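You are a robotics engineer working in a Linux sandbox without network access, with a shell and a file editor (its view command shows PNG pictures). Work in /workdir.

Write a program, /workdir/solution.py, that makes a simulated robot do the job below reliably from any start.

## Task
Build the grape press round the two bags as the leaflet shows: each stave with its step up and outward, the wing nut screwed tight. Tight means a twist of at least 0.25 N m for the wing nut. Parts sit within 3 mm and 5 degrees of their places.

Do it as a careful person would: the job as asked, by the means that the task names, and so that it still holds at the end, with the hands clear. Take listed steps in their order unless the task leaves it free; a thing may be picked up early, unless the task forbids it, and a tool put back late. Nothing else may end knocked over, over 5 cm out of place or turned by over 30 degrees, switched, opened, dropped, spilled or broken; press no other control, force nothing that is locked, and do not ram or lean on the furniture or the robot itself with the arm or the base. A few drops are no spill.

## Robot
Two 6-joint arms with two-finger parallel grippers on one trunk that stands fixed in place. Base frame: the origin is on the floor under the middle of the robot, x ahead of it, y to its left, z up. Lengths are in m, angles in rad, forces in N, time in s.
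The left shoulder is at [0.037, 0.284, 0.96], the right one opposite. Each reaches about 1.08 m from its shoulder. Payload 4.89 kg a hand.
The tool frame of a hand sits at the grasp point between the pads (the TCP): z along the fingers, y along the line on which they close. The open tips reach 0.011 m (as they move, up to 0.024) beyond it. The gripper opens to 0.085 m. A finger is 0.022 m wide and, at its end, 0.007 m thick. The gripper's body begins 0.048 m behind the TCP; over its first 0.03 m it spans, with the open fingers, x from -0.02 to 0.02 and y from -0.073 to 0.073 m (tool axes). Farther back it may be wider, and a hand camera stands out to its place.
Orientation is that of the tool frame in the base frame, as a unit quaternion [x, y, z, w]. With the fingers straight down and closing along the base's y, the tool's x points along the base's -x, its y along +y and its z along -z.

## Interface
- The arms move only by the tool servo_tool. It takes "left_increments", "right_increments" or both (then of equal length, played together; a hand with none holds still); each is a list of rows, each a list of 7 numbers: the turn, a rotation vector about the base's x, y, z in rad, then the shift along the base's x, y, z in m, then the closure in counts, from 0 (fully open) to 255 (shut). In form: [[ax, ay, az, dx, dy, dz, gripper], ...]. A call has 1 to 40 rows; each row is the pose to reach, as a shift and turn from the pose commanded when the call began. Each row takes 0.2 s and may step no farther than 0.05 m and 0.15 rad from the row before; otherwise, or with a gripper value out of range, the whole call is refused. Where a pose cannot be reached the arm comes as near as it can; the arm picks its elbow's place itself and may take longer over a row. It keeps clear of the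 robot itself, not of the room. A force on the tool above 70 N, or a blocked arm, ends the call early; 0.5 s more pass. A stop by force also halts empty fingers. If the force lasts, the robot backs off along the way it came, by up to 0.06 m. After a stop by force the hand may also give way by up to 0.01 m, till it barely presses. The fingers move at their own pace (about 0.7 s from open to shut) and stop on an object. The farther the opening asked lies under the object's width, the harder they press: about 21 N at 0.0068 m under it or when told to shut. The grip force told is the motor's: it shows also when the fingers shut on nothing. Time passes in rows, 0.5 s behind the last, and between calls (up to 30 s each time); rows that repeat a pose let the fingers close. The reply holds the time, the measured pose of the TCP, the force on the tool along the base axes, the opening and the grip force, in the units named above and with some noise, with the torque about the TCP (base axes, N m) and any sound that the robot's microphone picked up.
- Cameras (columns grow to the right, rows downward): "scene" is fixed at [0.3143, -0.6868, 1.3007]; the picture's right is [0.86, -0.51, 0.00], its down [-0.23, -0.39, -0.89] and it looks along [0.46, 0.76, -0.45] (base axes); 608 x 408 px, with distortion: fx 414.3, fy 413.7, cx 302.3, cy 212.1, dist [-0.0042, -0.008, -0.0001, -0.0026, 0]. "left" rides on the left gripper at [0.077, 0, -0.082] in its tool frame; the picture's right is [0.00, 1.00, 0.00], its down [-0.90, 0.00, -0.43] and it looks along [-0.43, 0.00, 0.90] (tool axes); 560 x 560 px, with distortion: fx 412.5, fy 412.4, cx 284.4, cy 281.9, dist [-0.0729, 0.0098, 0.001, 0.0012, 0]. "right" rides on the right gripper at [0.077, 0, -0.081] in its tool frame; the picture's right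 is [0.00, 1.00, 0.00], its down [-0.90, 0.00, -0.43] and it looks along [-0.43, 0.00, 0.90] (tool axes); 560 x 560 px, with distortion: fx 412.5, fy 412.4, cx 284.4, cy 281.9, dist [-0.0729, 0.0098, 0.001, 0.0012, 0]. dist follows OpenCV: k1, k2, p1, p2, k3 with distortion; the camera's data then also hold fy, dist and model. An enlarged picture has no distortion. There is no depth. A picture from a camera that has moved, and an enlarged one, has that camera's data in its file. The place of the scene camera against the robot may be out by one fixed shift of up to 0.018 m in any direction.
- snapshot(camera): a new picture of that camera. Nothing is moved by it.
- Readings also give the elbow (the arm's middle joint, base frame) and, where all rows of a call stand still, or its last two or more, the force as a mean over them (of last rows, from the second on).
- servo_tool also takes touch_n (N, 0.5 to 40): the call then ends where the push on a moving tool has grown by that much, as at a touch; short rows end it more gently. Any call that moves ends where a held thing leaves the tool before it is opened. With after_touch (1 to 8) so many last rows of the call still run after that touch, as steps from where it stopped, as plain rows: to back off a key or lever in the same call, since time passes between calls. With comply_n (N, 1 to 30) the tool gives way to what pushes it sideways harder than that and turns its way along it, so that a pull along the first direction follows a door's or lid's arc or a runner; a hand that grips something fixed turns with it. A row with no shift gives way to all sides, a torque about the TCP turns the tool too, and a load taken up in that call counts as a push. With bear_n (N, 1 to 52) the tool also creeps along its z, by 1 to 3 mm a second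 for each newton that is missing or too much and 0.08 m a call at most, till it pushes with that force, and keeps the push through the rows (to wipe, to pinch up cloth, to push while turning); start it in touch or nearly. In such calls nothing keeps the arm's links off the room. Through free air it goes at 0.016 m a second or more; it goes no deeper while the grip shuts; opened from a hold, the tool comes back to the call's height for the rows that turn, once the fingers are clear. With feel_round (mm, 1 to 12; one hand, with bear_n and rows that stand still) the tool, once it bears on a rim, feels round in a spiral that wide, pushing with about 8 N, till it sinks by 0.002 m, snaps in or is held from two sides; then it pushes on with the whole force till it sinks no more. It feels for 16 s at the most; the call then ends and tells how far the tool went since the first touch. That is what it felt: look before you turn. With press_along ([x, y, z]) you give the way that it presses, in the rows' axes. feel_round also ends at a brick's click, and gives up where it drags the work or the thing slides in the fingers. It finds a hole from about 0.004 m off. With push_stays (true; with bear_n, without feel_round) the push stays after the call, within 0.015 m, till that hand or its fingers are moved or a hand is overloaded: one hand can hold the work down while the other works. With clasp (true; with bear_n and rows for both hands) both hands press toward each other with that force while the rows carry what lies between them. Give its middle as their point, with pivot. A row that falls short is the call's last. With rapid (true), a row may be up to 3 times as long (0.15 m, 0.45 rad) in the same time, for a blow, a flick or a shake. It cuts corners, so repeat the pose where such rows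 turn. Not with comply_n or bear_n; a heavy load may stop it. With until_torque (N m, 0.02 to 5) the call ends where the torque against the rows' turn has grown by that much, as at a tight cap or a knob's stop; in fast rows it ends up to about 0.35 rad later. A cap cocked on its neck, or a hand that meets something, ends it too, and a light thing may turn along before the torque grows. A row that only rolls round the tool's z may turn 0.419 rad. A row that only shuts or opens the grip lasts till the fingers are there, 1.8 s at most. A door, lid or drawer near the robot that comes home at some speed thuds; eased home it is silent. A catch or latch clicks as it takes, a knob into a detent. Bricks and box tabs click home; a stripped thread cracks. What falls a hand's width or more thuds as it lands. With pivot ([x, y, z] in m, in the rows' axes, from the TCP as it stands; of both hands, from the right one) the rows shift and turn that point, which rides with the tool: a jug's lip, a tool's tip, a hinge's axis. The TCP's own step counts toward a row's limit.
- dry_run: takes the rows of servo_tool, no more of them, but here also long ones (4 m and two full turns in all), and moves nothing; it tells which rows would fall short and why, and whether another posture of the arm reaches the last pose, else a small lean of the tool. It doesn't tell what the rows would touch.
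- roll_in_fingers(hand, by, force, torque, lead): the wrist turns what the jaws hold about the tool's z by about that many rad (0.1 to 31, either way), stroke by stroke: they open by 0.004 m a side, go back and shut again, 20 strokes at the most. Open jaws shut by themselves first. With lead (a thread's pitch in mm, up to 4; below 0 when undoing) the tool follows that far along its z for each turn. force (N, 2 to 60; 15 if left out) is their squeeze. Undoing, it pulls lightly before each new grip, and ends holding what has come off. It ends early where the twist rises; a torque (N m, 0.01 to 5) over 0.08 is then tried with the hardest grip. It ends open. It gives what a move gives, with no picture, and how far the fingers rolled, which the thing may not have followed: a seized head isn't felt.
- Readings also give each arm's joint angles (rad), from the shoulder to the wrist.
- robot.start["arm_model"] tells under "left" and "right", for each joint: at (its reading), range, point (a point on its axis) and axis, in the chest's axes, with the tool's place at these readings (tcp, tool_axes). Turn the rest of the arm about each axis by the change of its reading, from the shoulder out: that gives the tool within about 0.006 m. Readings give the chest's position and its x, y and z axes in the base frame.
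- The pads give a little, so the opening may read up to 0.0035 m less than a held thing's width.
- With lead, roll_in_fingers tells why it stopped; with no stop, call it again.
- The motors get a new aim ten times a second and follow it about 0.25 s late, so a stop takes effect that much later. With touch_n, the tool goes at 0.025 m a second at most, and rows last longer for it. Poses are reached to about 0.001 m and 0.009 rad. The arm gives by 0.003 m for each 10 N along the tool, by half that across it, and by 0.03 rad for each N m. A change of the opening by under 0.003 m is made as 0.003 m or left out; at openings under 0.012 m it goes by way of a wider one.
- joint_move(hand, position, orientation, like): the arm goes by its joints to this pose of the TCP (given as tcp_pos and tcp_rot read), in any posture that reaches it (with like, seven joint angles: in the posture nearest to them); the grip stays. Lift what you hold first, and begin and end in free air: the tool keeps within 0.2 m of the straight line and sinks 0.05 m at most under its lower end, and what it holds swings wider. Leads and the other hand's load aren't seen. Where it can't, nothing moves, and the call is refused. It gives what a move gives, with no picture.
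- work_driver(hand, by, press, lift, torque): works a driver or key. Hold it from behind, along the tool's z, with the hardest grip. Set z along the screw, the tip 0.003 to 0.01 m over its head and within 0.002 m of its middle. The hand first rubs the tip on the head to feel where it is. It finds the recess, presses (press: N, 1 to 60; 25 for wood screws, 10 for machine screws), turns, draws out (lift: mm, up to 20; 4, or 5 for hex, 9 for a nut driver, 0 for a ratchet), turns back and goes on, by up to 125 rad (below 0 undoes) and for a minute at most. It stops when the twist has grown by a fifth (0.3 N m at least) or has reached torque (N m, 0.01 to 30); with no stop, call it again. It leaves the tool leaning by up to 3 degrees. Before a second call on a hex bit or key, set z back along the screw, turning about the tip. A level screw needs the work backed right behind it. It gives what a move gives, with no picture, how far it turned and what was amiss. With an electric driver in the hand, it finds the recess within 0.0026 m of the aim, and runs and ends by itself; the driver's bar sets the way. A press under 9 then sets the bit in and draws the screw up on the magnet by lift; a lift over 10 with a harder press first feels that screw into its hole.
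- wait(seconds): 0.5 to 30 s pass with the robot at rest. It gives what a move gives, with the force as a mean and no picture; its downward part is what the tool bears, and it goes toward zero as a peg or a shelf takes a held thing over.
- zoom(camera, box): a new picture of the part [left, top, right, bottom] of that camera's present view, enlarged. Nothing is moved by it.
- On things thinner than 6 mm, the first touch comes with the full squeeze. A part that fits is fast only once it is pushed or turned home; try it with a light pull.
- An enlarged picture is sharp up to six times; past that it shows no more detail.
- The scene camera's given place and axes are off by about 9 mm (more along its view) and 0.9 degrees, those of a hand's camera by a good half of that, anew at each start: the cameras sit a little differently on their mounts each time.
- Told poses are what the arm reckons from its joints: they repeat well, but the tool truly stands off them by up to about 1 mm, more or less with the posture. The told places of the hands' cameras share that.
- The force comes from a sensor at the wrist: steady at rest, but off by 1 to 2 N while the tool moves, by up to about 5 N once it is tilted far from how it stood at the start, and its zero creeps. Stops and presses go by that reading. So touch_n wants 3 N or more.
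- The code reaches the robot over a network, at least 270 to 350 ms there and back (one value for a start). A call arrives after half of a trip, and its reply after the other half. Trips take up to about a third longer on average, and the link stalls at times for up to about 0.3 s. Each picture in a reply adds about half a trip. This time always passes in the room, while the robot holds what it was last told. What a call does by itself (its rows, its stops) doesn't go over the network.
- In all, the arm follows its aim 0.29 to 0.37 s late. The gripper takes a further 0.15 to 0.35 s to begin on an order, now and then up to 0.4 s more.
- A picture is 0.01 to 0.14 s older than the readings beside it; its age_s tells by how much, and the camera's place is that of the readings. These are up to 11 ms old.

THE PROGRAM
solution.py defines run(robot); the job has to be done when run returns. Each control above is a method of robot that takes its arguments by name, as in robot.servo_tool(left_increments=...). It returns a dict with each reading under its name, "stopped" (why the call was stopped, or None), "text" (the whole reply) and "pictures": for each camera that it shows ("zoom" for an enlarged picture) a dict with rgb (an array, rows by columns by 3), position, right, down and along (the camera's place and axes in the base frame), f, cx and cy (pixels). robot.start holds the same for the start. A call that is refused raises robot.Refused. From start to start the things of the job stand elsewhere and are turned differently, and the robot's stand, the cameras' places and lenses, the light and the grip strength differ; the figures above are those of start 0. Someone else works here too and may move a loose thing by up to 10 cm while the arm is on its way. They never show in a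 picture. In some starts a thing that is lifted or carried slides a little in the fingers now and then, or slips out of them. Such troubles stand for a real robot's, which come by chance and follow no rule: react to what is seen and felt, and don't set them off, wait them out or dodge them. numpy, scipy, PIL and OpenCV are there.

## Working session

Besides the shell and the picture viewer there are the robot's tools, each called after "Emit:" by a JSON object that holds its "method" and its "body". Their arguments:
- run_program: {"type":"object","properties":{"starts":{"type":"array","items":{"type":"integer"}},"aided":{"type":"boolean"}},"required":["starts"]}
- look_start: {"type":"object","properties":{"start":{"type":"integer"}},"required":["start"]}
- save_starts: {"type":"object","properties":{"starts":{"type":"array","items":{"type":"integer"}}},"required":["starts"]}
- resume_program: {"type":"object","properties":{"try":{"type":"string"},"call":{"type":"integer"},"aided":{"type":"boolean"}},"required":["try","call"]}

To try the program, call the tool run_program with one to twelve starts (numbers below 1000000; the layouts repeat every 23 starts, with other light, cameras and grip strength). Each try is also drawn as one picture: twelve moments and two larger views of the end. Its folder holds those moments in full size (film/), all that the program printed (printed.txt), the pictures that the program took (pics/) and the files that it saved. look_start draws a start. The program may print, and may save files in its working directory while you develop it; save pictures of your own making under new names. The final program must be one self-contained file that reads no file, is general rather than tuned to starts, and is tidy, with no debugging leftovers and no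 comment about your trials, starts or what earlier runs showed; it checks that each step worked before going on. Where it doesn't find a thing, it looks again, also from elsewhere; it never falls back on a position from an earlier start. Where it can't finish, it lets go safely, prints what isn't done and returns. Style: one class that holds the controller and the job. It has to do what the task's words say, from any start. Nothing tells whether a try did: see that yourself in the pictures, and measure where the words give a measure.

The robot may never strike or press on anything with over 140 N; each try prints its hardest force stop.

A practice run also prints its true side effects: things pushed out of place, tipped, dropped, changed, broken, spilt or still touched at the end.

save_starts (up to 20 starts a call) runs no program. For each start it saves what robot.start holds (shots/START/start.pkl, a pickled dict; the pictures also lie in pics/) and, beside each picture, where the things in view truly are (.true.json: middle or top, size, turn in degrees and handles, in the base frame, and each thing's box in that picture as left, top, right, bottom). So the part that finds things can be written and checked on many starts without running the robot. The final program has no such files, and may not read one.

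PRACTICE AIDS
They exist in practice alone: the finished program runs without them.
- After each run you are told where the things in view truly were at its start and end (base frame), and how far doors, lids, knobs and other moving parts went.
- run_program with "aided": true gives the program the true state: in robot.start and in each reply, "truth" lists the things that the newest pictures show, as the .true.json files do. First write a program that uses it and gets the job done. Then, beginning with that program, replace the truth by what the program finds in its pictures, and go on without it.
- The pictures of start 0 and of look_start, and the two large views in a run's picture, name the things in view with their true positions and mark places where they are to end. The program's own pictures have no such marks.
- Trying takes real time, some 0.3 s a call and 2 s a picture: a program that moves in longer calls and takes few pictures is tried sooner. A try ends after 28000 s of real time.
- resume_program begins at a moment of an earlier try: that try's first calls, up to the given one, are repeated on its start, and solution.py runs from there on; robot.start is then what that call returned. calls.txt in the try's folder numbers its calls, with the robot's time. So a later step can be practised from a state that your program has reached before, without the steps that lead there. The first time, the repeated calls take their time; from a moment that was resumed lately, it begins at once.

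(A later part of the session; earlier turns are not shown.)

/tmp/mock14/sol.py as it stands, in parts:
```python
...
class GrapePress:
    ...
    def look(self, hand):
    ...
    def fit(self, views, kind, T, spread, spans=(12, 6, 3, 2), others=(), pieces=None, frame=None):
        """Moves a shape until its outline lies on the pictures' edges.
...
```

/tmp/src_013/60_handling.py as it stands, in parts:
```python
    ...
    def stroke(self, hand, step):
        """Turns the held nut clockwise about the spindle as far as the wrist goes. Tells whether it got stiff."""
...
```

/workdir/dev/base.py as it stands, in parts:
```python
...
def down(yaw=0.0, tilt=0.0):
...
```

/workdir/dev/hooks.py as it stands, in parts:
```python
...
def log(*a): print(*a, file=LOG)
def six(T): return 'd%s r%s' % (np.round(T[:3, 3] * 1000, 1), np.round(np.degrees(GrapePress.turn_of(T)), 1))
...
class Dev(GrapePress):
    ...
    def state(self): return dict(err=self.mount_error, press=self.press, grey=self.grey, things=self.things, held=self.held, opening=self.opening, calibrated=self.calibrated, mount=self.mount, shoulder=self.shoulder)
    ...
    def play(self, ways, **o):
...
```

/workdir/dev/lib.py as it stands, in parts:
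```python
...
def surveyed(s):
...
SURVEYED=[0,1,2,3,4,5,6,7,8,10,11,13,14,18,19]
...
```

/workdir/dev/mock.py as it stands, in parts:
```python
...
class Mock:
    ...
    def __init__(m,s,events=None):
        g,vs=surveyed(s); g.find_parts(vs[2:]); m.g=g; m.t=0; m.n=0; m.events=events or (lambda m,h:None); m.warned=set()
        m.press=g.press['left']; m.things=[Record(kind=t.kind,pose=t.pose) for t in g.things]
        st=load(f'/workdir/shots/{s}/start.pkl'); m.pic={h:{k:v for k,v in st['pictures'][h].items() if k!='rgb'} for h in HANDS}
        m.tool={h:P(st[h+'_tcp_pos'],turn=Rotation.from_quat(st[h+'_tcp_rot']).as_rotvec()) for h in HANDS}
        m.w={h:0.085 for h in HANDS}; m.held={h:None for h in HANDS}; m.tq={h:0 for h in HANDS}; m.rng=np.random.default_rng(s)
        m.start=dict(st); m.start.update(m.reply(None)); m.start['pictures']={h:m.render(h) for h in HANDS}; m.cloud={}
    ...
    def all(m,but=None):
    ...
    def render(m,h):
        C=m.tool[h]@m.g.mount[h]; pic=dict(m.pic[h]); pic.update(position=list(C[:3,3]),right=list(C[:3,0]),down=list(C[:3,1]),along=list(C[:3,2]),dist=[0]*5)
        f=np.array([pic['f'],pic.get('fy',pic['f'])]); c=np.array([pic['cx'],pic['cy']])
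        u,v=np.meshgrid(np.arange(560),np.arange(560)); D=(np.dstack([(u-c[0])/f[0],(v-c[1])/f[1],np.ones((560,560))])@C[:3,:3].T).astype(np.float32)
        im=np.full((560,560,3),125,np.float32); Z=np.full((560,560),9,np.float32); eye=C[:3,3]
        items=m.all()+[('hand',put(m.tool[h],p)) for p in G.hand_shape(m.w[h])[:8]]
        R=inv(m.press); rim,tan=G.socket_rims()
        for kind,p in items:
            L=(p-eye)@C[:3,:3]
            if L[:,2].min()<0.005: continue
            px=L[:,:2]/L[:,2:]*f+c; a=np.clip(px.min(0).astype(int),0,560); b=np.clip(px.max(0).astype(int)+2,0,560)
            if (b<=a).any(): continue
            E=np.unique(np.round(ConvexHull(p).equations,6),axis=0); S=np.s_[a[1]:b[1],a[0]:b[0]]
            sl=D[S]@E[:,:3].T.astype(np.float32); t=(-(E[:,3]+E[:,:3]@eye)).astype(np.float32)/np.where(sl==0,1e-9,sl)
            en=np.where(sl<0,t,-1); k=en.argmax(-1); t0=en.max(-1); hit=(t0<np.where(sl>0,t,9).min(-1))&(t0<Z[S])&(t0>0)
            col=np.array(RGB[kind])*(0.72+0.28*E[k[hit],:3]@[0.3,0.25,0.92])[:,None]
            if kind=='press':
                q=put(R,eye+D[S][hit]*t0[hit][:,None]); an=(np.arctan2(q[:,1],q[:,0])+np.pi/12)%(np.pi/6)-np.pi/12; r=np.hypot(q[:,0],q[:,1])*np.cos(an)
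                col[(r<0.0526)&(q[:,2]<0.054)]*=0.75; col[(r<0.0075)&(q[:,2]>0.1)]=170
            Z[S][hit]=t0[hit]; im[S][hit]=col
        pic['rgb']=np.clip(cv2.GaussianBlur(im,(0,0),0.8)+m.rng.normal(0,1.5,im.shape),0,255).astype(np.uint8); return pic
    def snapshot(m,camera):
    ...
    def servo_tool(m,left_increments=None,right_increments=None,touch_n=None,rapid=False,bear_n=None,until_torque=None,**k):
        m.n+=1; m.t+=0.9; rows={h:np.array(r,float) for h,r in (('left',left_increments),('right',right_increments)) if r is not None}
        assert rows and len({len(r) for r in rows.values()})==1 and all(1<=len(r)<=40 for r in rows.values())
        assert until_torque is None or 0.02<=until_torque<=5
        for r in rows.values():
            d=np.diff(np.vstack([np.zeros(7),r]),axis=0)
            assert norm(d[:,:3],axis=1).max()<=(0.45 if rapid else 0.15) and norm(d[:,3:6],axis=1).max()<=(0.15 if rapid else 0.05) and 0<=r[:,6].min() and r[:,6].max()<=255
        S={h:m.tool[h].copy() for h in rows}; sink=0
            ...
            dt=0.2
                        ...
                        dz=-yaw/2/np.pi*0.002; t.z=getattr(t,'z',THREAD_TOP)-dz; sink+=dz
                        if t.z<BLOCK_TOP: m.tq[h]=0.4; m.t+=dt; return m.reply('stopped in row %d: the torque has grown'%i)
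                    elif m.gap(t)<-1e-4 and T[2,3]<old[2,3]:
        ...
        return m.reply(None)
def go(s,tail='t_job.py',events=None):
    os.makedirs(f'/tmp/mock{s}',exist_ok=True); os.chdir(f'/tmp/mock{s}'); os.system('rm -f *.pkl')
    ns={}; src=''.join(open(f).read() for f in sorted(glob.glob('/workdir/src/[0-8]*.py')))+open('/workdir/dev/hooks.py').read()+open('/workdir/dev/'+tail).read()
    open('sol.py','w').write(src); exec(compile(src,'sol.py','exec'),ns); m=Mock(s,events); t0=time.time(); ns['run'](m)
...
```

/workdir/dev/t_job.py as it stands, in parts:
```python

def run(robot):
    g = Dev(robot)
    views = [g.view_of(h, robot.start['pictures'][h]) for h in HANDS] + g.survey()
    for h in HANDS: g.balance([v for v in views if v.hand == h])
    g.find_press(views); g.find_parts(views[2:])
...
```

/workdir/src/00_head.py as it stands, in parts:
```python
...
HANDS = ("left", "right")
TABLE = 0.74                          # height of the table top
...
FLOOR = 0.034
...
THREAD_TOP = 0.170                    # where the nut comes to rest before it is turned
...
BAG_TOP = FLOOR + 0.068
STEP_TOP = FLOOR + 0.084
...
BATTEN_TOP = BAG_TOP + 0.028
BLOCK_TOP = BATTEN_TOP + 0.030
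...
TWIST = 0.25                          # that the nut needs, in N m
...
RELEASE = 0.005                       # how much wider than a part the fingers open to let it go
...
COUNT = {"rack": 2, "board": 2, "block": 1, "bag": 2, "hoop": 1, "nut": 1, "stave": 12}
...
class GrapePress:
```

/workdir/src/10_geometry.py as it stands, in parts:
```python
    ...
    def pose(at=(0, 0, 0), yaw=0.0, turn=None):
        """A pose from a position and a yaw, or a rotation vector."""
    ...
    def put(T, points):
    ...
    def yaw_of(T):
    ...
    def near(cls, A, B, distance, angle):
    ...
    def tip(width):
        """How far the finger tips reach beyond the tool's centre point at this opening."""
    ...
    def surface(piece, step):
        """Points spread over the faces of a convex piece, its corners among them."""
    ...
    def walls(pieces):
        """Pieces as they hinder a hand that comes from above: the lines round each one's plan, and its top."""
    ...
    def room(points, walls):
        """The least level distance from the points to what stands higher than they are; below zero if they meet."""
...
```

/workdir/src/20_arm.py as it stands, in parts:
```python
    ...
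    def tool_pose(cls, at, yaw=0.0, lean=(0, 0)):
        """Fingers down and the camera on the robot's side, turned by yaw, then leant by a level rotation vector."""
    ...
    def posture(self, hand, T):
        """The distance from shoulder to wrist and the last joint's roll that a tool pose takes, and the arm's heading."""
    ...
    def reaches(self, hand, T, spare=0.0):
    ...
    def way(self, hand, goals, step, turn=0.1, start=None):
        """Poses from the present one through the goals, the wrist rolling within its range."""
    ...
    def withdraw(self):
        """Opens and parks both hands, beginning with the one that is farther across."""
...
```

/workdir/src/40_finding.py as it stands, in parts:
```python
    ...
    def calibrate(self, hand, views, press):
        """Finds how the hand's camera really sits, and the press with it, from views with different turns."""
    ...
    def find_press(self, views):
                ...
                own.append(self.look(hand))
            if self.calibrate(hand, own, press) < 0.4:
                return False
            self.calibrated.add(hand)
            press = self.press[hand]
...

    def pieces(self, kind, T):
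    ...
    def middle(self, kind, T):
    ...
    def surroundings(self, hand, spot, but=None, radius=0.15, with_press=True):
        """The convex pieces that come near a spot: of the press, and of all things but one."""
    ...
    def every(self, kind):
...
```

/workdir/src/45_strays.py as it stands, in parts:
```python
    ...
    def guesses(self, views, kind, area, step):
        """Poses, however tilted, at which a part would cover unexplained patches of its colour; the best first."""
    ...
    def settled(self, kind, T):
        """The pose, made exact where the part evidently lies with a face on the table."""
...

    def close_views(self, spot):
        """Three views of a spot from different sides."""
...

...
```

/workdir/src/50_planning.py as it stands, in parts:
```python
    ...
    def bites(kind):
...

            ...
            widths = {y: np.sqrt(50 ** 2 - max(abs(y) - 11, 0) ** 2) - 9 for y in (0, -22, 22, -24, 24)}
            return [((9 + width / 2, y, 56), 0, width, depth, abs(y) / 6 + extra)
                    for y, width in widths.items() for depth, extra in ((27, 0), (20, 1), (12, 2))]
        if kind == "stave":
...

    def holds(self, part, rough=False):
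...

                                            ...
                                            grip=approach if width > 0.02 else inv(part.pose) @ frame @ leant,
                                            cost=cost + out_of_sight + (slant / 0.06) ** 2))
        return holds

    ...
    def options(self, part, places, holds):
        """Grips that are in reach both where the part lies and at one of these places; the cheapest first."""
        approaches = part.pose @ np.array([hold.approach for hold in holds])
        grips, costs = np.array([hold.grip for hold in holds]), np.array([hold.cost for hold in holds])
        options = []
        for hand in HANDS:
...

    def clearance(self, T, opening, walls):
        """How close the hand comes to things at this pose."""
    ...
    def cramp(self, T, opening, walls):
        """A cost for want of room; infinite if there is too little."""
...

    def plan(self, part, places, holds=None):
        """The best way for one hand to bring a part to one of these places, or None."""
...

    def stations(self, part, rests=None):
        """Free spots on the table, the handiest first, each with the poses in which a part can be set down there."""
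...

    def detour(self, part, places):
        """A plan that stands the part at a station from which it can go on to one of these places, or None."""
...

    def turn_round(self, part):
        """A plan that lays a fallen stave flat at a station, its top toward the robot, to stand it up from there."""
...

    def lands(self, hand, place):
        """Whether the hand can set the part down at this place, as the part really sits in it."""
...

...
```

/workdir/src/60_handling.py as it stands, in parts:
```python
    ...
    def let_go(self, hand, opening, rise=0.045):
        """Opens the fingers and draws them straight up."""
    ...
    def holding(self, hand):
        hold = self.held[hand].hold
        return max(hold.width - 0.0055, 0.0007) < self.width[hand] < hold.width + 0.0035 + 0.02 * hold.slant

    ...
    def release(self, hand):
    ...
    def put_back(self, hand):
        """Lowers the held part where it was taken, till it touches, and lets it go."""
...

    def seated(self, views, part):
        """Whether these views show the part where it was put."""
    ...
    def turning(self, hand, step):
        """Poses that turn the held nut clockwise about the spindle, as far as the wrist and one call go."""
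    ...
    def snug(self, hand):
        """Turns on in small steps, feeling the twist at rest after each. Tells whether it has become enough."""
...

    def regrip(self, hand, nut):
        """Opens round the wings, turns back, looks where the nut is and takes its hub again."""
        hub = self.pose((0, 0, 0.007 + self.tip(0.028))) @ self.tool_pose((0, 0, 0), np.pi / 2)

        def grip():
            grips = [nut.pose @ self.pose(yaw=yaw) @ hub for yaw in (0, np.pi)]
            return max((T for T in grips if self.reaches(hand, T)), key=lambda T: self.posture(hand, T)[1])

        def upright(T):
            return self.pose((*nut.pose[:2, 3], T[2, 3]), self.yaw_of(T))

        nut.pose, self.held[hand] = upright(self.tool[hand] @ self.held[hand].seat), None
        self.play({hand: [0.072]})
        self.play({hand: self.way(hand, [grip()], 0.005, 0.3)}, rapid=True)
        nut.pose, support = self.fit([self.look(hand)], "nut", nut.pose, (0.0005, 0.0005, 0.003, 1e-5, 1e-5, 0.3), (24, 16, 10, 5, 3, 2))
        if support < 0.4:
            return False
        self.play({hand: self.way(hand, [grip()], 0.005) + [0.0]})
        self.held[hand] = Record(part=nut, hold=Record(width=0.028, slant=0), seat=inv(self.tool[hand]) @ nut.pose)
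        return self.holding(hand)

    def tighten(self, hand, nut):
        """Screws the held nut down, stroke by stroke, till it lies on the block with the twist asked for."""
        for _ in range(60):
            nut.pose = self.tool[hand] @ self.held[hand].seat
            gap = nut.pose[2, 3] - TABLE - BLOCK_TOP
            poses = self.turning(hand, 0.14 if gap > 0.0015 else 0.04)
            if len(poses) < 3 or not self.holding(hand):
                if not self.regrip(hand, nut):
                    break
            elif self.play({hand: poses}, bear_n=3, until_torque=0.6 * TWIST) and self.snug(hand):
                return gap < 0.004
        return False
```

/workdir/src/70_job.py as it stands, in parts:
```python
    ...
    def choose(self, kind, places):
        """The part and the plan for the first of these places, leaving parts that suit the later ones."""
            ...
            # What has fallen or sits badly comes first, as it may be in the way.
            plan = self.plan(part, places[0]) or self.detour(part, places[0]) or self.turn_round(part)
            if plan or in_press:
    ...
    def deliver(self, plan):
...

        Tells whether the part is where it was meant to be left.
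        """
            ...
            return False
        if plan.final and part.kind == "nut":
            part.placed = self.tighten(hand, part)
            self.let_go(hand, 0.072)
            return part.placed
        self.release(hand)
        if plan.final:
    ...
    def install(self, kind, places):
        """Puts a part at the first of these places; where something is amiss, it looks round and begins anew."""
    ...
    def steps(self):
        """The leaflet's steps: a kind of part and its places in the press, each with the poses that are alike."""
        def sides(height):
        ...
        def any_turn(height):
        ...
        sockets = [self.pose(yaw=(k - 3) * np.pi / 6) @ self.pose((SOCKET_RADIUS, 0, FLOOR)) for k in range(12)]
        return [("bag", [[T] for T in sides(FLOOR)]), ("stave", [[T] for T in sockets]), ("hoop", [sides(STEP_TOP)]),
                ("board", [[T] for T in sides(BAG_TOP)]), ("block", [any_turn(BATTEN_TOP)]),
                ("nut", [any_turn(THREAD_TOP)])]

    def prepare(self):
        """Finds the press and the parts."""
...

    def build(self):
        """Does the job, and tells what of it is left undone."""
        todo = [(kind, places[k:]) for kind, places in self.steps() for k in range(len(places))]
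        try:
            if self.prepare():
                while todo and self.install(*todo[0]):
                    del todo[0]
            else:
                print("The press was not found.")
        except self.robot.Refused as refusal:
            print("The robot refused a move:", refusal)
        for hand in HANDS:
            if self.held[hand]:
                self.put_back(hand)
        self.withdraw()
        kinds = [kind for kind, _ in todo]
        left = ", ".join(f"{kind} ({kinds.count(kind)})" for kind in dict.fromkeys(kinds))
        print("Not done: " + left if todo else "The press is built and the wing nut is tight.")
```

```bash
cd /workdir; cat > dev/ed.py <<'E'
def sub(f,a,b,n=1):
    f='/workdir/'+(f if '/' in f else 'src/'+f); s=open(f).read(); assert s.count(a)>=1,(f,a); open(f,'w').write(s.replace(a,b) if n==0 else s.replace(a,b,n))
def between(f,a,b,new):
    f='/workdir/'+(f if '/' in f else 'src/'+f); s=open(f).read(); i=s.index(a); j=s.index(b,i) if b else len(s); open(f,'w').write(s[:i]+new+s[j:])
E
cd dev; python3 - <<'E'
from ed import *
sub('60_handling.py','''        hold = self.held[hand].hold
        return max(''','''        hold = self.held[hand] and self.held[hand].hold
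        return hold and max(''')
between('60_handling.py','    def regrip(',None,'''    def regrip(self, hand, nut):
        """Opens round the wings, turns back, looks where the nut is and takes its hub again."""
        hub = self.pose((0, 0, 0.007 + self.tip(0.028))) @ self.tool_pose((0, 0, 0), np.pi / 2)

        def grip():
            grips = [nut.pose @ self.pose(yaw=yaw) @ hub for yaw in (0, np.pi)]
            return max(grips, key=lambda T: self.posture(hand, T)[1] if self.reaches(hand, T) else -np.inf)

        if self.held[hand]:
            T, self.held[hand] = self.tool[hand] @ self.held[hand].seat, None
            nut.pose = self.pose((*nut.pose[:2, 3], T[2, 3]), self.yaw_of(T))
        self.play({hand: [0.072]})
        self.play({hand: self.way(hand, [grip()], 0.005, 0.3)}, rapid=True)
        spread = (0.0005, 0.0005, 0.003, 1e-5, 1e-5, 0.3)
        T, support = self.fit([self.look(hand)], "nut", nut.pose, spread, (24, 16, 10, 5, 3, 2))
        if support > 0.4:
            nut.pose = T
            self.play({hand: self.way(hand, [grip()], 0.005) + [0.0]})
            self.held[hand] = Record(part=nut, hold=Record(width=0.028, slant=0), seat=inv(self.tool[hand]) @ T)

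    def tighten(self, hand):
        """Screws the held nut down, stroke by stroke. Tells whether it lies on the block with the twist asked for."""
        nut, tight = self.held[hand].part, False
        for _ in range(60):
            gap = nut.pose[2, 3] - TABLE - BLOCK_TOP
            poses = self.turning(hand, 0.14 if gap > 0.0015 else 0.04) if self.holding(hand) else []
            if len(poses) < 3:
                self.regrip(hand, nut)
            elif self.play({hand: poses}, bear_n=3, until_torque=0.6 * TWIST) and self.snug(hand):
                tight = gap < 0.004
                break
        self.let_go(hand, 0.072)
        return tight

''')
sub('70_job.py','''        if plan.final and part.kind == "nut":
            part.placed = self.tighten(hand, part)
            self.let_go(hand, 0.072)
            return part.placed
''','''        if plan.final and part.kind == "nut":
            part.placed = True
            return True
''')
sub('70_job.py','''        Tells whether the part is where it was meant to be left.''','''        Tells whether it is where it was meant to be left. The nut stays in the hand, to be screwed down.''')
between('70_job.py','    def build(',None,'''    def build(self):
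        """Does the job, and tells what of it is left undone."""
        todo, tight = [(kind, places[k:]) for kind, places in self.steps() for k in range(len(places))], False
        try:
            found = self.prepare()
            while found and todo and self.install(*todo[0]):
                del todo[0]
            tight = not todo and self.tighten(next(filter(self.held.get, HANDS)))
        except self.robot.Refused as refusal:
            print("The robot refused a move:", refusal)
        for hand in filter(self.held.get, HANDS):
            if self.held[hand].part.placed:
                self.release(hand)
            else:
                self.put_back(hand)
        self.withdraw()
        kinds = [kind for kind, _ in todo]
        left = [f"{kinds.count(kind)} x {kind}" for kind in dict.fromkeys(kinds)] + ["tightening the wing nut"]
        print("The press is built and the wing nut is tight." if tight else "Not done: " + ", ".join(left))


''')
sub('40_finding.py','''            if self.calibrate(hand, own, press) < 0.4:
''','''            if self.calibrate(hand, own, press) < 0.4:
                self.mount_error[hand] = np.eye(4)
''')
between('dev/hooks.py','    def seated(',None,'''    def fit(self, *a, **k):
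        self.last_fit = GrapePress.fit(self, *a, **k); return self.last_fit
    def seated(self, views, part):
        ok = GrapePress.seated(self, views, part); T, s = self.last_fit; M = self.pose(self.middle(part.kind, np.eye(4)))
        log('  seated %.2f' % s, six(inv(part.pose @ M) @ T @ M), ok)
        if not ok: log('NOTE not seated v%d' % views[0].n)
        return ok
    def regrip(self, hand, nut):
        GrapePress.regrip(self, hand, nut); log('  nut %.2f' % self.last_fit[1], six(inv(self.press[hand]) @ nut.pose), 'roll %.2f' % self.posture(hand, self.tool[hand])[1])
    def tighten(self, hand):
        pickle.dump(self.state(), open('s%03d.pkl' % self.robot.n, 'wb'))
        ok = GrapePress.tighten(self, hand); log('TIGHT', ok, getattr(self, 'twists', '')); return ok
    def twist(self, hand):
        t = GrapePress.twist(self, hand); self.twists = (getattr(self, 'twists', []) + [t])[-6:]; return t
    def find_parts(self, views):
        before = ''.join(str(len(self.every(k))) for k in COUNT)
        GrapePress.find_parts(self, views); log('FOUND #%d' % self.robot.n, {k: len(self.every(k)) for k in COUNT}, 'kept', before)
    def stray_pose(self, views, kind, spot):
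        T, s = GrapePress.stray_pose(self, views, kind, spot)
        log('NOTE stray', kind, [v.n for v in views], '%.2f' % s, *(() if T is None else (np.round(self.middle(kind, T) * 1000 - (0, 0, 740)), np.round(T[2, :3] * 100)))); return T, s
''')
open('t_job.py','w').write('''
def run(robot):
    g = Dev(robot); g.build(); g.robot.snapshot(camera='scene')
''')
sub('dev/mock.py',"if t.z<BLOCK_TOP: m.tq[h]=0.4;","if t.z<BLOCK_TOP: m.tq[h]=0.5;")
sub('dev/mock.py',"g.find_parts(vs[2:]); m.g=g","g.find_parts(vs[2:6]); m.g=g")
sub('dev/mock.py',"        for kind,p in items:\n            L=","        items+=[('stave',put(t.pose,p)) for t in m.things if t.kind=='bag' for p in m.g.shapes['tie']]\n        for kind,p in items:\n            L=")
E
export OMP_NUM_THREADS=1; (python3 mock.py 0 14 5 > /tmp/m1.txt 2>&1 &) ; python3 mock.py 1 3 8 2>&1 | tail -30; sleep 20; cat /tmp/m1.txt | tail -30
```

```text
The press is built and the wing nut is tight.
start 1 sim 702 s calls 311 real 39 s in press 19
The press is built and the wing nut is tight.
start 3 sim 696 s calls 307 real 38 s in press 19
The press is built and the wing nut is tight.
start 8 sim 771 s calls 335 real 45 s in press 19
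```

```bash
cd /workdir/dev; sleep 30; cat /tmp/m1.txt; pgrep -f mock.py; for s in 0 14 5 8; do grep -E "TAKE.*(bag|hoop)|NOTE|FOUND" /tmp/mock$s/log.txt | cut -c1-140; done
```

```text
5091
FOUND #22 {'rack': 2, 'board': 2, 'block': 1, 'bag': 2, 'hoop': 1, 'nut': 1, 'stave': 12} kept 0000000
TAKE #22 bag [899.  24.] left cost 11.8 bite [29. 24. 56.] lean 28 slant 0 to d[ 0.  0. 34.] r[0. 0. 0.]
TAKE #34 bag [ 906. -115.] right cost 7.0 bite [29. 24. 56.] lean 7 slant 0 to d[ 0.  0. 34.] r[  0.   0. 180.]
TAKE #193 hoop [908. 524.] left cost 2.0 bite [-0. 80.  9.] lean 0 slant 0 to d[  0.   0. 118.] r[  0.   0. 180.]
FOUND #22 {'rack': 2, 'board': 2, 'block': 1, 'bag': 2, 'hoop': 1, 'nut': 1, 'stave': 12} kept 0000000
TAKE #22 bag [ 974. -211.] right cost 10.2 bite [ 29. -24.  56.] lean 14 slant 0 to d[ 0.  0. 34.] r[0. 0. 0.]
FOUND #42 {'rack': 2, 'board': 2, 'block': 1, 'bag': 2, 'hoop': 1, 'nut': 1, 'stave': 12} kept 22121112
FOUND #50 {'rack': 2, 'board': 2, 'block': 1, 'bag': 2, 'hoop': 1, 'nut': 1, 'stave': 12} kept 22121112
FOUND #58 {'rack': 2, 'board': 2, 'block': 1, 'bag': 2, 'hoop': 1, 'nut': 1, 'stave': 12} kept 22121112
FOUND #66 {'rack': 2, 'board': 2, 'block': 1, 'bag': 2, 'hoop': 1, 'nut': 1, 'stave': 12} kept 22121112
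FOUND #74 {'rack': 2, 'board': 2, 'block': 1, 'bag': 2, 'hoop': 1, 'nut': 1, 'stave': 12} kept 22121112
FOUND #82 {'rack': 2, 'board': 2, 'block': 1, 'bag': 2, 'hoop': 1, 'nut': 1, 'stave': 12} kept 22121112
FOUND #90 {'rack': 2, 'board': 2, 'block': 1, 'bag': 2, 'hoop': 1, 'nut': 1, 'stave': 12} kept 22121112
FOUND #98 {'rack': 2, 'board': 2, 'block': 1, 'bag': 2, 'hoop': 1, 'nut': 1, 'stave': 12} kept 22121112
FOUND #106 {'rack': 2, 'board': 2, 'block': 1, 'bag': 2, 'hoop': 1, 'nut': 1, 'stave': 12} kept 22121112
FOUND #114 {'rack': 2, 'board': 2, 'block': 1, 'bag': 2, 'hoop': 1, 'nut': 1, 'stave': 12} kept 22121112
FOUND #22 {'rack': 2, 'board': 2, 'block': 1, 'bag': 2, 'hoop': 1, 'nut': 1, 'stave': 12} kept 0000000
TAKE #22 bag [ 950. -126.] right cost 10.5 bite [ 29. -24.  56.] lean 18 slant 0 to d[ 0.  0. 34.] r[0. 0. 0.]
TAKE #35 bag [939.  27.] left cost 13.2 bite [29. 24. 56.] lean 34 slant 0 to d[ 0.  0. 34.] r[  0.   0. 180.]
FOUND #22 {'rack': 2, 'board': 2, 'block': 1, 'bag': 2, 'hoop': 1, 'nut': 1, 'stave': 12} kept 0000000
TAKE #22 bag [1017. -400.] right cost 10.3 bite [30. -0. 56.] lean 14 slant -0 to d[ -78.5 -339.6    0. ] r[ 0.   0.  90.2]
TAKE #34 bag [ 710. -290.] right cost 6.9 bite [ 29. -24.  56.] lean 7 slant 0 to d[ 0.  0. 34.] r[0. 0. 0.]
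TAKE #46 bag [1031.  -63.] right cost 39.5 bite [29. 22. 56.] lean 42 slant -14 to d[129.5 170.6   0. ] r[  -0.    -0.  -179.8]
TAKE #57 bag [920. 220.] left cost 6.9 bite [29. 24. 56.] lean 7 slant 0 to d[ 0.  0. 34.] r[  0.   0. 180.]
TAKE #217 hoop [945. 370.] left cost 2.4 bite [ 0. 80.  9.] lean 0 slant 0 to d[  0.   0. 118.] r[0. 0. 0.]
```

```bash
cd /workdir/dev; pkill -f mock.py; python3 - <<'E'
from ed import *
between('50_planning.py','    def plan(','    def stations(','''    def taking(self, part, hold, walls, others):
        """A cost for want of room round a grip, and the opening to come with. The shut pads must meet nothing else."""
        T = part.pose @ hold.approach
        cost, opening = min((self.cramp(T, hold.width + gap, walls) + extra, hold.width + gap)
                            for gap, extra in ((0.02, 0), (0.012, 0.5)))
        return (cost if cost < np.inf and self.clearance(T, hold.width, others) > 0.001 else np.inf), opening

    def plan(self, part, places, holds=None):
        """The best way for one hand to bring a part to one of these places, or None."""
        holds = self.holds(part) if holds is None else holds
        best, tested = Record(cost=np.inf), 0
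        options = self.options(part, places, holds)
        near_part = self.walls(self.surroundings("left", part.pose[:3, 3], radius=0.22))
        beside_part = self.walls(self.surroundings("left", self.middle(part.kind, part.pose), part, 0.08))
        near_place = self.walls(self.surroundings("left", (self.press["left"] @ places[0])[:3, 3], part, 0.22))
        for cost, hand, k, place in options:
            if cost >= best.cost or tested > 600:
                break
            hold = holds[k]
            hold.taking = hold.taking or self.taking(part, hold, near_part, beside_part)
            cost += hold.taking[0]
            if cost < best.cost:
                cost += self.cramp(self.press[hand] @ place @ hold.grip, hold.width + RELEASE, near_place)
                tested += 1
            if cost < best.cost:
                best = Record(cost=cost, part=part, hand=hand, hold=hold, opening=hold.taking[1], place=place, final=True)
        return best if best.cost < np.inf else None

''')
sub('50_planning.py','cost=cost + out_of_sight + (slant / 0.06) ** 2))','cost=cost + out_of_sight + (slant / 0.06) ** 2, taking=None))')
sub('50_planning.py','''the cheapest first."""
        approaches''','''the cheapest first."""
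        if not holds:
            return []
        approaches''')
E
cat > pl2.py <<'E'
from lib import *
import time
def desc(g,p):
    if not p: return 'none'
    G=p.part.pose@p.hold.approach; tipz=(inv(p.part.pose)@G@[0,0,g.tip(p.hold.width),1])[2]
    return '%s%s c%.1f bite%s tip z%.0f L%.0f S%.0f'%(p.hand[0],'' if p.final else ' VIA',p.cost,np.round(p.hold.bite[:3,3]*1000).astype(int),tipz*1000,np.degrees(np.arccos(min(1,-G[2,2]))),np.degrees(np.arcsin(G[2,1])))
if __name__=='__main__':
  for s in SURVEYED:
    g,vs=surveyed(s); g.find_parts(vs[2:6]); out=[]
    kind,places=g.steps()[0]
    for k in range(2):
        for _ in range(3):
            t0=time.time(); p=g.choose(kind,places[k:]); out.append(desc(g,p)+' %.0fs'%(time.time()-t0))
            if not p: break
            p.part.pose=g.press['left']@p.place; p.part.placed=p.final
            if p.final: break
    print(s,' | '.join(out),flush=True)
E
OMP_NUM_THREADS=1 python3 pl2.py
```

```text
0 l c11.9 bite[29 24 56] tip z49 L28 S-0 2s | r c8.1 bite[29 24 56] tip z30 L7 S-0 0s
1 r c7.7 bite[ 29 -24  56] tip z30 L7 S0 1s | r c6.7 bite[29 24 56] tip z30 L7 S-0 0s
2 r c7.4 bite[ 29 -24  56] tip z30 L7 S0 1s | r c11.2 bite[29 24 56] tip z48 L23 S-0 1s
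3 l c7.1 bite[ 29 -24  56] tip z30 L7 S0 1s | r c10.2 bite[29 24 56] tip z47 L14 S-0 1s
4 r c7.4 bite[ 29 -24  56] tip z30 L7 S0 1s | r c6.7 bite[29 24 56] tip z30 L7 S-0 0s
5 r c10.3 bite[ 29 -24  56] tip z47 L18 S0 2s | l c13.2 bite[29 24 56] tip z50 L34 S-0 1s
6 r c6.6 bite[ 29 -24  56] tip z30 L7 S-0 1s | l c12.9 bite[ 29 -24  56] tip z50 L34 S0 1s
7 r c7.1 bite[ 29 -24  56] tip z30 L7 S0 1s | r c7.3 bite[29 24 56] tip z30 L7 S-0 0s
8 r VIA c10.2 bite[29  0 56] tip z32 L14 S-0 2s | r c6.7 bite[ 29 -24  56] tip z30 L7 S0 0s | r VIA c39.6 bite[29 22 56] tip z51 L42 S-14 1s | l c6.9 bite[29 24 56] tip z30 L7 S0 1s
10 r c9.0 bite[ 29 -24  56] tip z31 L10 S0 1s | r VIA c30.3 bite[ 29 -22  56] tip z52 L46 S-7 1s | r c8.0 bite[29 22 56] tip z30 L7 S0 0s
11 r c8.2 bite[ 29 -24  56] tip z30 L7 S0 1s | l VIA c23.9 bite[29 22 56] tip z44 L46 S-0 1s | r c7.4 bite[ 29 -24  56] tip z30 L7 S0 0s
13 r c7.4 bite[ 29 -24  56] tip z30 L7 S0 1s | l c10.3 bite[ 29 -24  56] tip z47 L18 S0 1s
14 r c10.1 bite[ 29 -24  56] tip z47 L14 S0 5s | r VIA c28.5 bite[30  0 56] tip z45 L14 S-14 4s | l c6.7 bite[ 29 -24  56] tip z30 L7 S0 1s
18 r c7.2 bite[ 29 -24  56] tip z30 L7 S-0 1s | l c8.0 bite[ 29 -24  56] tip z30 L7 S0 0s
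19 r c8.2 bite[ 29 -24  56] tip z30 L7 S0 1s | r VIA c27.2 bite[30  0 56] tip z31 L14 S14 1s | l c7.1 bite[ 29 -24  56] tip z30 L7 S0 0s
```

```bash
cd /workdir/dev; python3 - <<'E'
from ed import *
sub('50_planning.py','''            return [((9 + width / 2, y, 56), 0, width, depth, abs(y) / 6 + extra)
                    for y, width in widths.items() for depth, extra in ((27, 0), (20, 1), (12, 2))]''','''            return [((9 + width / 2, y, z), 0, width, 12, abs(y) / 6 + extra)
                    for y, width in widths.items() for z, extra in ((40, 0), (48, 1), (56, 2.5))]''')
E
OMP_NUM_THREADS=1 python3 pl2.py
```

```text
0 l c9.2 bite[29 24 40] tip z32 L23 S-0 1s | r c7.7 bite[29 24 48] tip z37 L7 S-0 0s
1 r c8.1 bite[ 29 -22  48] tip z37 L7 S0 1s | r c7.0 bite[29 24 48] tip z37 L7 S-0 0s
2 r c6.8 bite[ 29 -24  40] tip z30 L10 S0 1s | r c10.2 bite[29 24 48] tip z40 L23 S-0 1s
3 l c6.9 bite[ 29 -24  40] tip z30 L10 S-0 1s | r c9.2 bite[29 24 48] tip z39 L14 S-0 0s
4 r c7.2 bite[ 29 -22  40] tip z30 L10 S0 1s | r c7.0 bite[29 22 48] tip z37 L7 S-0 0s
5 r c8.2 bite[ 29 -24  40] tip z31 L14 S0 1s | l c12.2 bite[29 24 48] tip z42 L34 S-0 1s
6 r c6.2 bite[ 29 -24  40] tip z30 L10 S-0 1s | l c12.7 bite[ 29 -24  48] tip z42 L34 S-0 1s
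7 r c7.8 bite[ 29 -24  48] tip z37 L7 S0 1s | r c7.3 bite[29 22 48] tip z37 L7 S-0 0s
8 r VIA c9.7 bite[29  0 40] tip z31 L14 S-0 2s | r c6.3 bite[ 29 -24  40] tip z30 L10 S0 0s | r VIA c39.0 bite[29 22 48] tip z43 L42 S-14 1s | l c7.3 bite[29 24 48] tip z37 L7 S0 1s
10 r c7.4 bite[ 29 -24  40] tip z30 L10 S0 1s | r VIA c28.7 bite[ 29 -22  40] tip z36 L46 S-7 1s | r c8.3 bite[29 22 48] tip z37 L7 S0 0s
11 r c7.2 bite[ 29 -24  40] tip z30 L10 S0 1s | l VIA c21.8 bite[29 24 40] tip z35 L40 S-0 1s | r c7.5 bite[ 29 -24  48] tip z37 L4 S0 0s
13 r c6.7 bite[ 29 -24  40] tip z30 L10 S0 1s | l c9.2 bite[ 29 -24  48] tip z39 L18 S0 0s
14 r c7.9 bite[ 29 -24  40] tip z31 L14 S0 0s | r VIA c27.9 bite[30  0 40] tip z29 L14 S-14 4s | l c7.1 bite[ 29 -24  48] tip z37 L7 S0 1s
18 r c7.0 bite[ 29 -24  40] tip z31 L14 S-0 1s | l c8.2 bite[ 29 -24  48] tip z38 L10 S0 0s
19 r c7.4 bite[ 29 -24  40] tip z30 L10 S-0 1s | r VIA c27.3 bite[30  0 40] tip z28 L14 S14 1s | l c7.5 bite[ 29 -24  48] tip z37 L7 S0 1s
```

```bash
cd /workdir/dev; python3 - <<'E'
from ed import *
sub('70_job.py','''        return [("bag", [[T] for T in sides(FLOOR)]), ("stave", [[T] for T in sockets]), ("hoop", [sides(STEP_TOP)]),
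                ("board", [[T] for T in sides(BAG_TOP)]), ("block", [any_turn(BATTEN_TOP)]),
                ("nut", [any_turn(THREAD_TOP)])]''','''        off_rib = self.pose((0.0006, 0, 0))
        return [("bag", [[T @ off_rib] for T in sides(FLOOR)]), ("stave", [[T] for T in sockets]),
                ("hoop", [sides(STEP_TOP)]), ("board", [[T] for T in sides(BAG_TOP)]),
                ("block", [any_turn(BATTEN_TOP)]), ("nut", [any_turn(THREAD_TOP)])]''')
E
cat > mockdrop.py <<'E'
from mock import *
def events(m,h):
    if not m.held[h]: return
    t=m.held[h][0]
    if t.kind!='stave' or getattr(t,'dropped',0) or t.pose[2,3]<TABLE+0.06 or m.things.index(t)%2: return
    t.dropped=1; g=m.g; c=g.middle('stave',t.pose)
    W=g.walls([p for k,p in m.all(t)]); S=np.vstack([G.surface(p,0.004) for p in g.shapes['stave']])
    for _ in range(500):
        R=P(yaw=m.rng.uniform(0,6.28))@P(turn=(0,np.pi/2,0))@P(yaw=m.rng.choice([0,0,2,2,1,3])*np.pi/2)@P((0,0,-0.054))
        T=P((*(c[:2]+m.rng.normal(0,0.06,2)),0))@R; T[2,3]+=TABLE-put(T,S)[:,2].min()
        if g.room(put(T,S),W)>0.002 and put(T,S)[:,0].min()>0.61: break
    t.pose=T; m.held[h]=None; m.w[h]=0; print('DROP #%d'%m.n,np.round(g.middle('stave',T)*1000-(0,0,740)),np.round(T[2,:3]*100),'top toward %.0f'%np.degrees(np.arctan2(T[1,2],T[0,2])))
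    return 'stopped in row 3: the held thing left the tool'
for s in sys.argv[1:]: go(int(s),events=events)
E
export OMP_NUM_THREADS=1; (timeout 550 python3 mockdrop.py 0 > /tmp/m1.txt 2>&1 &) ; timeout 550 python3 mockdrop.py 3 2>&1 | tail -30; cat /tmp/m1.txt | tail -30; grep -E "TAKE.*stave|NOTE|FOUND" /tmp/mock3/log.txt | cut -c1-150 | sed 's/{.*}//' | head -50
```

```text
    while found and todo and self.install(*todo[0]):
                             ~~~~~~~~~~~~^^^^^^^^^^
  File "sol.py", line 1293, in install
    if not (plan and self.take(plan) and self.deliver(plan)):
                                         ~~~~~~~~~~~~^^^^^^
  File "sol.py", line 1271, in deliver
    down = self.insert(plan)
  File "sol.py", line 1134, in insert
    if not self.go(hand, self.raised(hand, goal(entry + 0.02))):
           ~~~~~~~^^^^^^^^^^^^^^^^^^^^^^^^^^^^^^^^^^^^^^^^^^^^^
  File "sol.py", line 328, in go
    return self.park(HANDS[hand == "left"]) and self.travel({hand: goal})
                                                ~~~~~~~~~~~^^^^^^^^^^^^^^
  File "sol.py", line 318, in travel
    self.play(ways, rapid=True)
    ~~~~~~~~~^^^^^^^^^^^^^^^^^^
  File "sol.py", line 1375, in play
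    out = GrapePress.play(self, ways, **o); r = self.reading
  File "sol.py", line 302, in play
    if self.note(self.robot.servo_tool(**increments, **options))["stopped"]:
                 ~~~~~~~~~~~~~~~~~~~~~^^^^^^^^^^^^^^^^^^^^^^^^^
  File "sol.py", line 1357, in call
    return getattr(s.r, name)(**k)
           ~~~~~~~~~~~~~~~~~~^^^^^
  File "/workdir/dev/mock.py", line 115, in servo_tool
    out=m.events(m,h)
  File "/workdir/dev/mockdrop.py", line 5, in events
    if t.kind!='stave' or getattr(t,'dropped',0) or t.pose[2,3]<TABLE+0.06 or m.things.index(t)%2: return
                                                                              ~~~~~~~~~~~~~~^^^
ValueError: The truth value of an array with more than one element is ambiguous. Use a.any() or a.all()
FOUND #22  kept 0000000
TAKE #47 stave [712. -35.] left cost 1.5 bite [-2.  0. 94.] lean 4 slant 0 to d[  0. -61.  34.] r[  0.   0. -90.]
```

```bash
cd /workdir/dev; sed -i 's/m.things.index(t)%2/[x is t for x in m.things].index(True)%2/' mockdrop.py
export OMP_NUM_THREADS=1; (timeout 550 python3 mockdrop.py 0 > /tmp/m1.txt 2>&1 &) ; timeout 550 python3 mockdrop.py 3 2>&1 | tail -30; cat /tmp/m1.txt | tail -30; grep -E "TAKE.*stave|NOTE|FOUND" /tmp/mock3/log.txt | cut -c1-150 | sed 's/{.*}//' | head -40
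```

```text
DROP #54 [ 653. -171.    5.] [-100.    0.    0.] top toward 128
DROP #117 [698. 342.   5.] [100.   0.   0.] top toward 87
DROP #138 [ 828. -108.    5.] [100.   0.   0.] top toward -130
Not done: 10 x stave, 1 x hoop, 2 x board, 1 x block, 1 x nut, tightening the wing nut
start 3 sim 516 s calls 243 real 46 s in press 4
FOUND #22  kept 0000000
TAKE #47 stave [712. -35.] left cost 1.5 bite [-2.  0. 94.] lean 4 slant 0 to d[  0. -61.  34.] r[  0.   0. -90.]
FOUND #62  kept 22121111
NOTE stray stave [65, 67, 69] 0.44 [ 659. -164.   31.] [ -9. -89.  44.]
NOTE stray stave [71, 73, 75] 1.00 [ 653. -171.    5.] [-100.    0.    0.]
TAKE #75 stave [ 686. -214.] right cost 16.0 bite [-0.  0. 72.] lean 46 slant 0 to d[-146.4 -169.5    0. ] r[ 0.   0.  45.1]
TAKE #86 stave [717. -70.] left cost 1.5 bite [-2.  0. 94.] lean 4 slant 0 to d[  0. -61.  34.] r[  0.   0. -90.]
TAKE #99 stave [771. 283.] left cost 2.5 bite [-2.  0. 94.] lean 4 slant -0 to d[ 30.5 -52.8  34. ] r[  0.   0. -60.]
TAKE #111 stave [777. 318.] left cost 2.0 bite [-2. -0. 94.] lean 4 slant -0 to d[ 52.8 -30.5  34. ] r[  0.   0. -30.]
FOUND #125  kept 22121111
NOTE stray stave [128, 130, 132] 0.80 [699. 342.   7.] [ 81. -58.   8.]
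TAKE #132 stave [ 722. -106.] left cost 2.0 bite [-2.  0. 94.] lean 4 slant 0 to d[ 52.8 -30.5  34. ] r[  0.   0. -30.]
FOUND #146  kept 22121111
NOTE stray stave [149, 151, 153] 0.99 [ 828. -108.    5.] [100.   0.  -0.]
TAKE #153 stave [863. -66.] right cost 5.6 bite [ 0.  0. 72.] lean 4 slant 0 to d[  79.1 -157.     5. ] r[ 40.3 -83.3  40.3]
TAKE #164 stave [869.  -8.] right cost 5.5 bite [ 0.  0. 72.] lean 0 slant 0 to d[  79.1 -157.     5. ] r[ 40.3 -83.3  40.3]
TAKE #175 stave [869.  -8.] right cost 5.5 bite [ 0.  0. 72.] lean 0 slant 0 to d[  79.1 -157.     5. ] r[ 40.3 -83.3  40.3]
TAKE #186 stave [869.  -8.] right cost 5.5 bite [ 0.  0. 72.] lean 0 slant 0 to d[  79.1 -157.     5. ] r[ 40.3 -83.3  40.3]
TAKE #197 stave [869.  -8.] right cost 5.5 bite [ 0.  0. 72.] lean 0 slant 0 to d[  79.1 -157.     5. ] r[ 40.3 -83.3  40.3]
TAKE #208 stave [869.  -8.] right cost 5.5 bite [ 0.  0. 72.] lean 0 slant 0 to d[  79.1 -157.     5. ] r[ 40.3 -83.3  40.3]
TAKE #219 stave [869.  -8.] right cost 5.5 bite [ 0.  0. 72.] lean 0 slant 0 to d[  79.1 -157.     5. ] r[ 40.3 -83.3  40.3]
TAKE #230 stave [869.  -8.] right cost 5.5 bite [ 0.  0. 72.] lean 0 slant 0 to d[  79.1 -157.     5. ] r[ 40.3 -83.3  40.3]
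```

```bash
cd /workdir/dev; cat > ly.py <<'E'
from lib import *
g,vs=surveyed(3); g.things=[]; g.press={h:g.pose((0.79,0.05,TABLE)) for h in HANDS}
up=g.stations(Record(kind='stave',pose=g.pose((0.7,-0.2,TABLE))))
up=[inv(g.press['left'])@g.pose((x,y,TABLE),a) for x,y in ((0.68,-0.2),(0.68,0.3),(0.8,-0.25)) for a in np.arange(8)*np.pi/4]
for roll in (0,np.pi/2):
  print('roll',roll,' top toward',np.arange(0,360,15))
  for x,y in ((0.68,-0.2),(0.76,-0.2),(0.84,-0.2),(0.92,-0.2),(0.70,-0.4),(0.8,-0.4)):
    row=[]
    for a in np.radians(np.arange(0,360,15)):
        T=g.pose((x,y,0),a)@g.pose(turn=(0,np.pi/2,0))@g.pose(yaw=roll)@g.pose((0,0,-0.054)); T[2,3]+=TABLE-np.vstack(g.pieces('stave',T))[:,2].min()
        part=Record(kind='stave',pose=T,placed=False); g.things=[part]; p=g.plan(part,up)
        row.append('%2.0f%s'%(p.cost,p.hand[0]) if p else ' - ')
    print(x,y,' '.join(row))
E
OMP_NUM_THREADS=1 python3 ly.py
```

```text
roll 0  top toward [  0  15  30  45  60  75  90 105 120 135 150 165 180 195 210 225 240 255 270 285 300 315 330 345]
0.68 -0.2 13r 13r 13r 13r 13r 13r 13r 13r 13r 13r 13r 13r 13r 13r 13r 13r 13r 13r 13r 13r 13r 13r 13r 13r
0.76 -0.2  -   -   -  15r 13r 13r 13r 13r 13r 13r 13r 13r 13r 13r 13r 13r 13r 13r 13r 13r 13r 13r 13r 15r
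0.84 -0.2  -   -   -   -   -   -  13r 13r 13r 13r 13r 13r 13r 13r 13r 13r 13r 13r 13r 13r 13r  -   -   - 
0.92 -0.2  -   -   -   -   -   -   -  14r 13r 13r 13r 13r 13r 13r 13r 13r 13r 13r 13r 14r  -   -   -   - 
0.7 -0.4 13r 13r 13r 13r 13r 13r 13r 13r 13r 13r 13r 13r 13r 13r 13r 13r 13r 13r 13r 13r 13r 13r 13r 13r
0.8 -0.4  -   -   -  14r 13r 13r 13r 13r 13r 13r 13r 13r 13r 13r 13r 13r 13r 13r 13r 13r 13r 13r  -   - 
roll 1.5707963267948966  top toward [  0  15  30  45  60  75  90 105 120 135 150 165 180 195 210 225 240 255 270 285 300 315 330 345]
0.68 -0.2  9r  9r  9r  9r  9l  9r  9r  9r  9r  9r  9r 10r 10l  9l  9l  9r  9r  9r  9r  9r  9r  9r  9r  9r
0.76 -0.2  -   -   -   -  14r  9l  9r  9r  9r  9r  9r 10r 10l  9l  9l  9r  9r  9r  9r  9r  9r  9r 10r  - 
0.84 -0.2  -   -   -   -   -   -   9l  9r  9r  9r 10r 10r 10l 10l 10r  9r  9r  9r  9r  9r  9r  -   -   - 
0.92 -0.2  -   -   -   -   -   -   -  10r  9r  9r 10r 10r 10l 11r 10r  9r  9r  9r  9r 15r  -   -   -   - 
0.7 -0.4  9r  9r  9r  9r  9r  9r  9r  9r  9r  9r 10r 10l 10r  9r  9r  9r  9r  9r  9r  9r  9r  9r  9r  9r
0.8 -0.4  -   -   -  14r  9r  9r  9r  9r  9r  9r 10r 11r 11r 10r  9r  9r  9r  9r  9r  9r  9r 14r  -   - 
```

```bash
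cd /workdir/dev; python3 - <<'E'
from ed import *
between('50_planning.py','    def detour(','    def lands(','''    def detour(self, part, places, rests=None):
        """A plan that stands the part at a station from which it can go on to one of these places, or None.

        With rests, it lays the part down in one of these ways first.
        """
        lying, holds = part.pose, self.holds(part, rough=True)
        for station in self.stations(part, rests)[:40]:
            plan = self.plan(part, station, holds)
            if plan:
                part.pose = self.press[plan.hand] @ plan.place
                onward, part.pose = (self.detour if rests else self.plan)(part, places), lying
                if onward:
                    plan.cost, plan.final = plan.cost + onward.cost + 1, False
                    return plan

    def rescue(self, part, places):
        """A plan for a part that has fallen or sits badly, or None. A stave may have to be laid top first."""
        flat = [self.pose(yaw=yaw) @ self.pose(turn=(0, -np.pi / 2, 0)) @ self.pose(yaw=roll)
                for yaw in (-0.8, 0.8) for roll in np.arange(4) * np.pi / 2]
        return (self.plan(part, places) or self.detour(part, places)
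                or (self.detour(part, places, flat) if part.kind == "stave" else None))

''')
sub('70_job.py','self.plan(part, places[0]) or self.detour(part, places[0]) or self.turn_round(part)','self.rescue(part, places[0])')
between('45_strays.py','    def stray_pose(','    def close_views(','''    def stray_pose(self, views, kind, spot):
        """The pose of a stray part that these views show near a spot, and its support."""
        others = self.surroundings(views[0].hand, spot, radius=0.2)
        middle = self.pose(self.middle(kind, np.eye(4)))

        def best_of(starts):
            fits = [self.fit(views, kind, T, (0.005,) * 3 + (0.15,) * 3, (10, 6, 3, 2, 2), others) for T in starts]
            return max(fits, key=lambda fit: fit[1])

        def turned(T, count):
            return [T @ middle @ self.pose(turn=(flip, 0, 0)) @ self.pose(yaw=k * 2 * np.pi / count) @ inv(middle)
                    for flip in (0, np.pi) for k in range(count)]

        starts = []
        for T in self.guesses(views, kind, (spot[0] - 0.08, spot[0] + 0.08, spot[1] - 0.08, spot[1] + 0.08), 0.004):
            if not any(self.near(T @ middle, other @ middle, 0.008, 0.35) for other in starts):
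                starts.append(T)
        if not starts:
            return None, 0.0
        T, _ = best_of(starts[:5])
        T, _ = best_of(turned(T, 8))
        T, support = best_of(turned(T, 2))
        return self.settled(kind, T), support

''')
E
export OMP_NUM_THREADS=1; (timeout 570 python3 mockdrop.py 0 > /tmp/m1.txt 2>&1 &) ; timeout 570 python3 mockdrop.py 3 2>&1 | tail -30; sleep 10; cat /tmp/m1.txt | tail -30; grep -hE "NOTE" /tmp/mock3/log.txt /tmp/mock0/log.txt | cut -c1-150 | sed 's/{.*}//' | head -40
```

```text
DROP #54 [ 653. -171.    5.] [-100.    0.    0.] top toward 128
DROP #111 [702. 284.   5.] [100.   0.   0.] top toward -128
DROP #179 [696. 396.   5.] [-100.    0.    0.] top toward 56
DROP #246 [881. 396.   5.] [100.   0.   0.] top toward -40
DROP #303 [800. -27.  12.] [ -0. 100.   0.] top toward 69
Not done: 4 x stave, 1 x hoop, 2 x board, 1 x block, 1 x nut, tightening the wing nut
start 3 sim 950 s calls 491 real 91 s in press 10
DROP #54 [ 872. -125.    5.] [-100.    0.    0.] top toward -117
DROP #122 [711. -51.   5.] [100.   0.   0.] top toward -113
DROP #167 [656. 494.   5.] [100.   0.   0.] top toward 104
DROP #229 [822. 345.  12.] [   0. -100.    0.] top toward 94
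MOCK #258 hand hits press 2.4 mm
MOCK #260 hand hits press 2.4 mm
DROP #296 [810. 503.  12.] [   0. -100.    0.] top toward 90
DROP #365 [ 809. -115.   12.] [ -0. 100.   0.] top toward -104
Not done: 1 x stave, 1 x hoop, 2 x board, 1 x block, 1 x nut, tightening the wing nut
start 0 sim 926 s calls 474 real 80 s in press 13
NOTE stray stave [65, 67, 69] 0.98 [ 653. -171.    5.] [-100.    0.   -0.]
NOTE stray stave [122, 124, 126] 0.99 [702. 284.   5.] [100.  -0.   0.]
NOTE stray stave [190, 192, 194] 0.99 [696. 396.   5.] [-100.    0.    0.]
NOTE stray stave [257, 259, 261] 0.98 [881. 396.   5.] [100.  -0.  -0.]
NOTE stray stave [314, 316, 318] 1.00 [799. -27.  13.] [  0. 100.   0.]
NOTE stray stave [333, 335, 337] 1.00 [801. -28.  13.] [ -0. 100.   0.]
NOTE stray stave [352, 354, 356] 1.00 [803. -28.  13.] [ -0. 100.   0.]
NOTE stray stave [371, 373, 375] 1.00 [805. -29.  13.] [ -0. 100.   0.]
NOTE stray stave [390, 392, 394] 1.00 [807. -30.  13.] [ -0. 100.   0.]
NOTE stray stave [409, 411, 413] 1.00 [809. -31.  13.] [ -0. 100.   0.]
NOTE stray stave [428, 430, 432] 1.00 [811. -31.  13.] [ -0. 100.   0.]
NOTE stray stave [447, 449, 451] 1.00 [813. -32.  13.] [  0. 100.   0.]
NOTE stray stave [466, 468, 470] 1.00 [815. -33.  13.] [ -0. 100.   0.]
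NOTE stray stave [485, 487, 489] 1.00 [816. -34.  13.] [  0. 100.  -0.]
NOTE stray stave [65, 67, 69] 1.00 [ 872. -125.    5.] [-100.   -0.    0.]
NOTE stray stave [133, 135, 137] 1.00 [711. -51.   5.] [100.   0.  -0.]
NOTE stray stave [178, 180, 182] 0.43 [674. 440.  43.] [ -6. -45.  89.]
NOTE stray stave [184, 186, 188] 1.00 [657. 494.   5.] [-100.    0.   -0.]
NOTE stray stave [240, 242, 244] 0.99 [821. 345.  13.] [   0. -100.    0.]
NOTE stray stave [307, 309, 311] 0.99 [810. 503.  13.] [  -0. -100.    0.]
NOTE stray stave [376, 378, 380] 1.00 [ 809. -115.   13.] [  0. 100.   0.]
```

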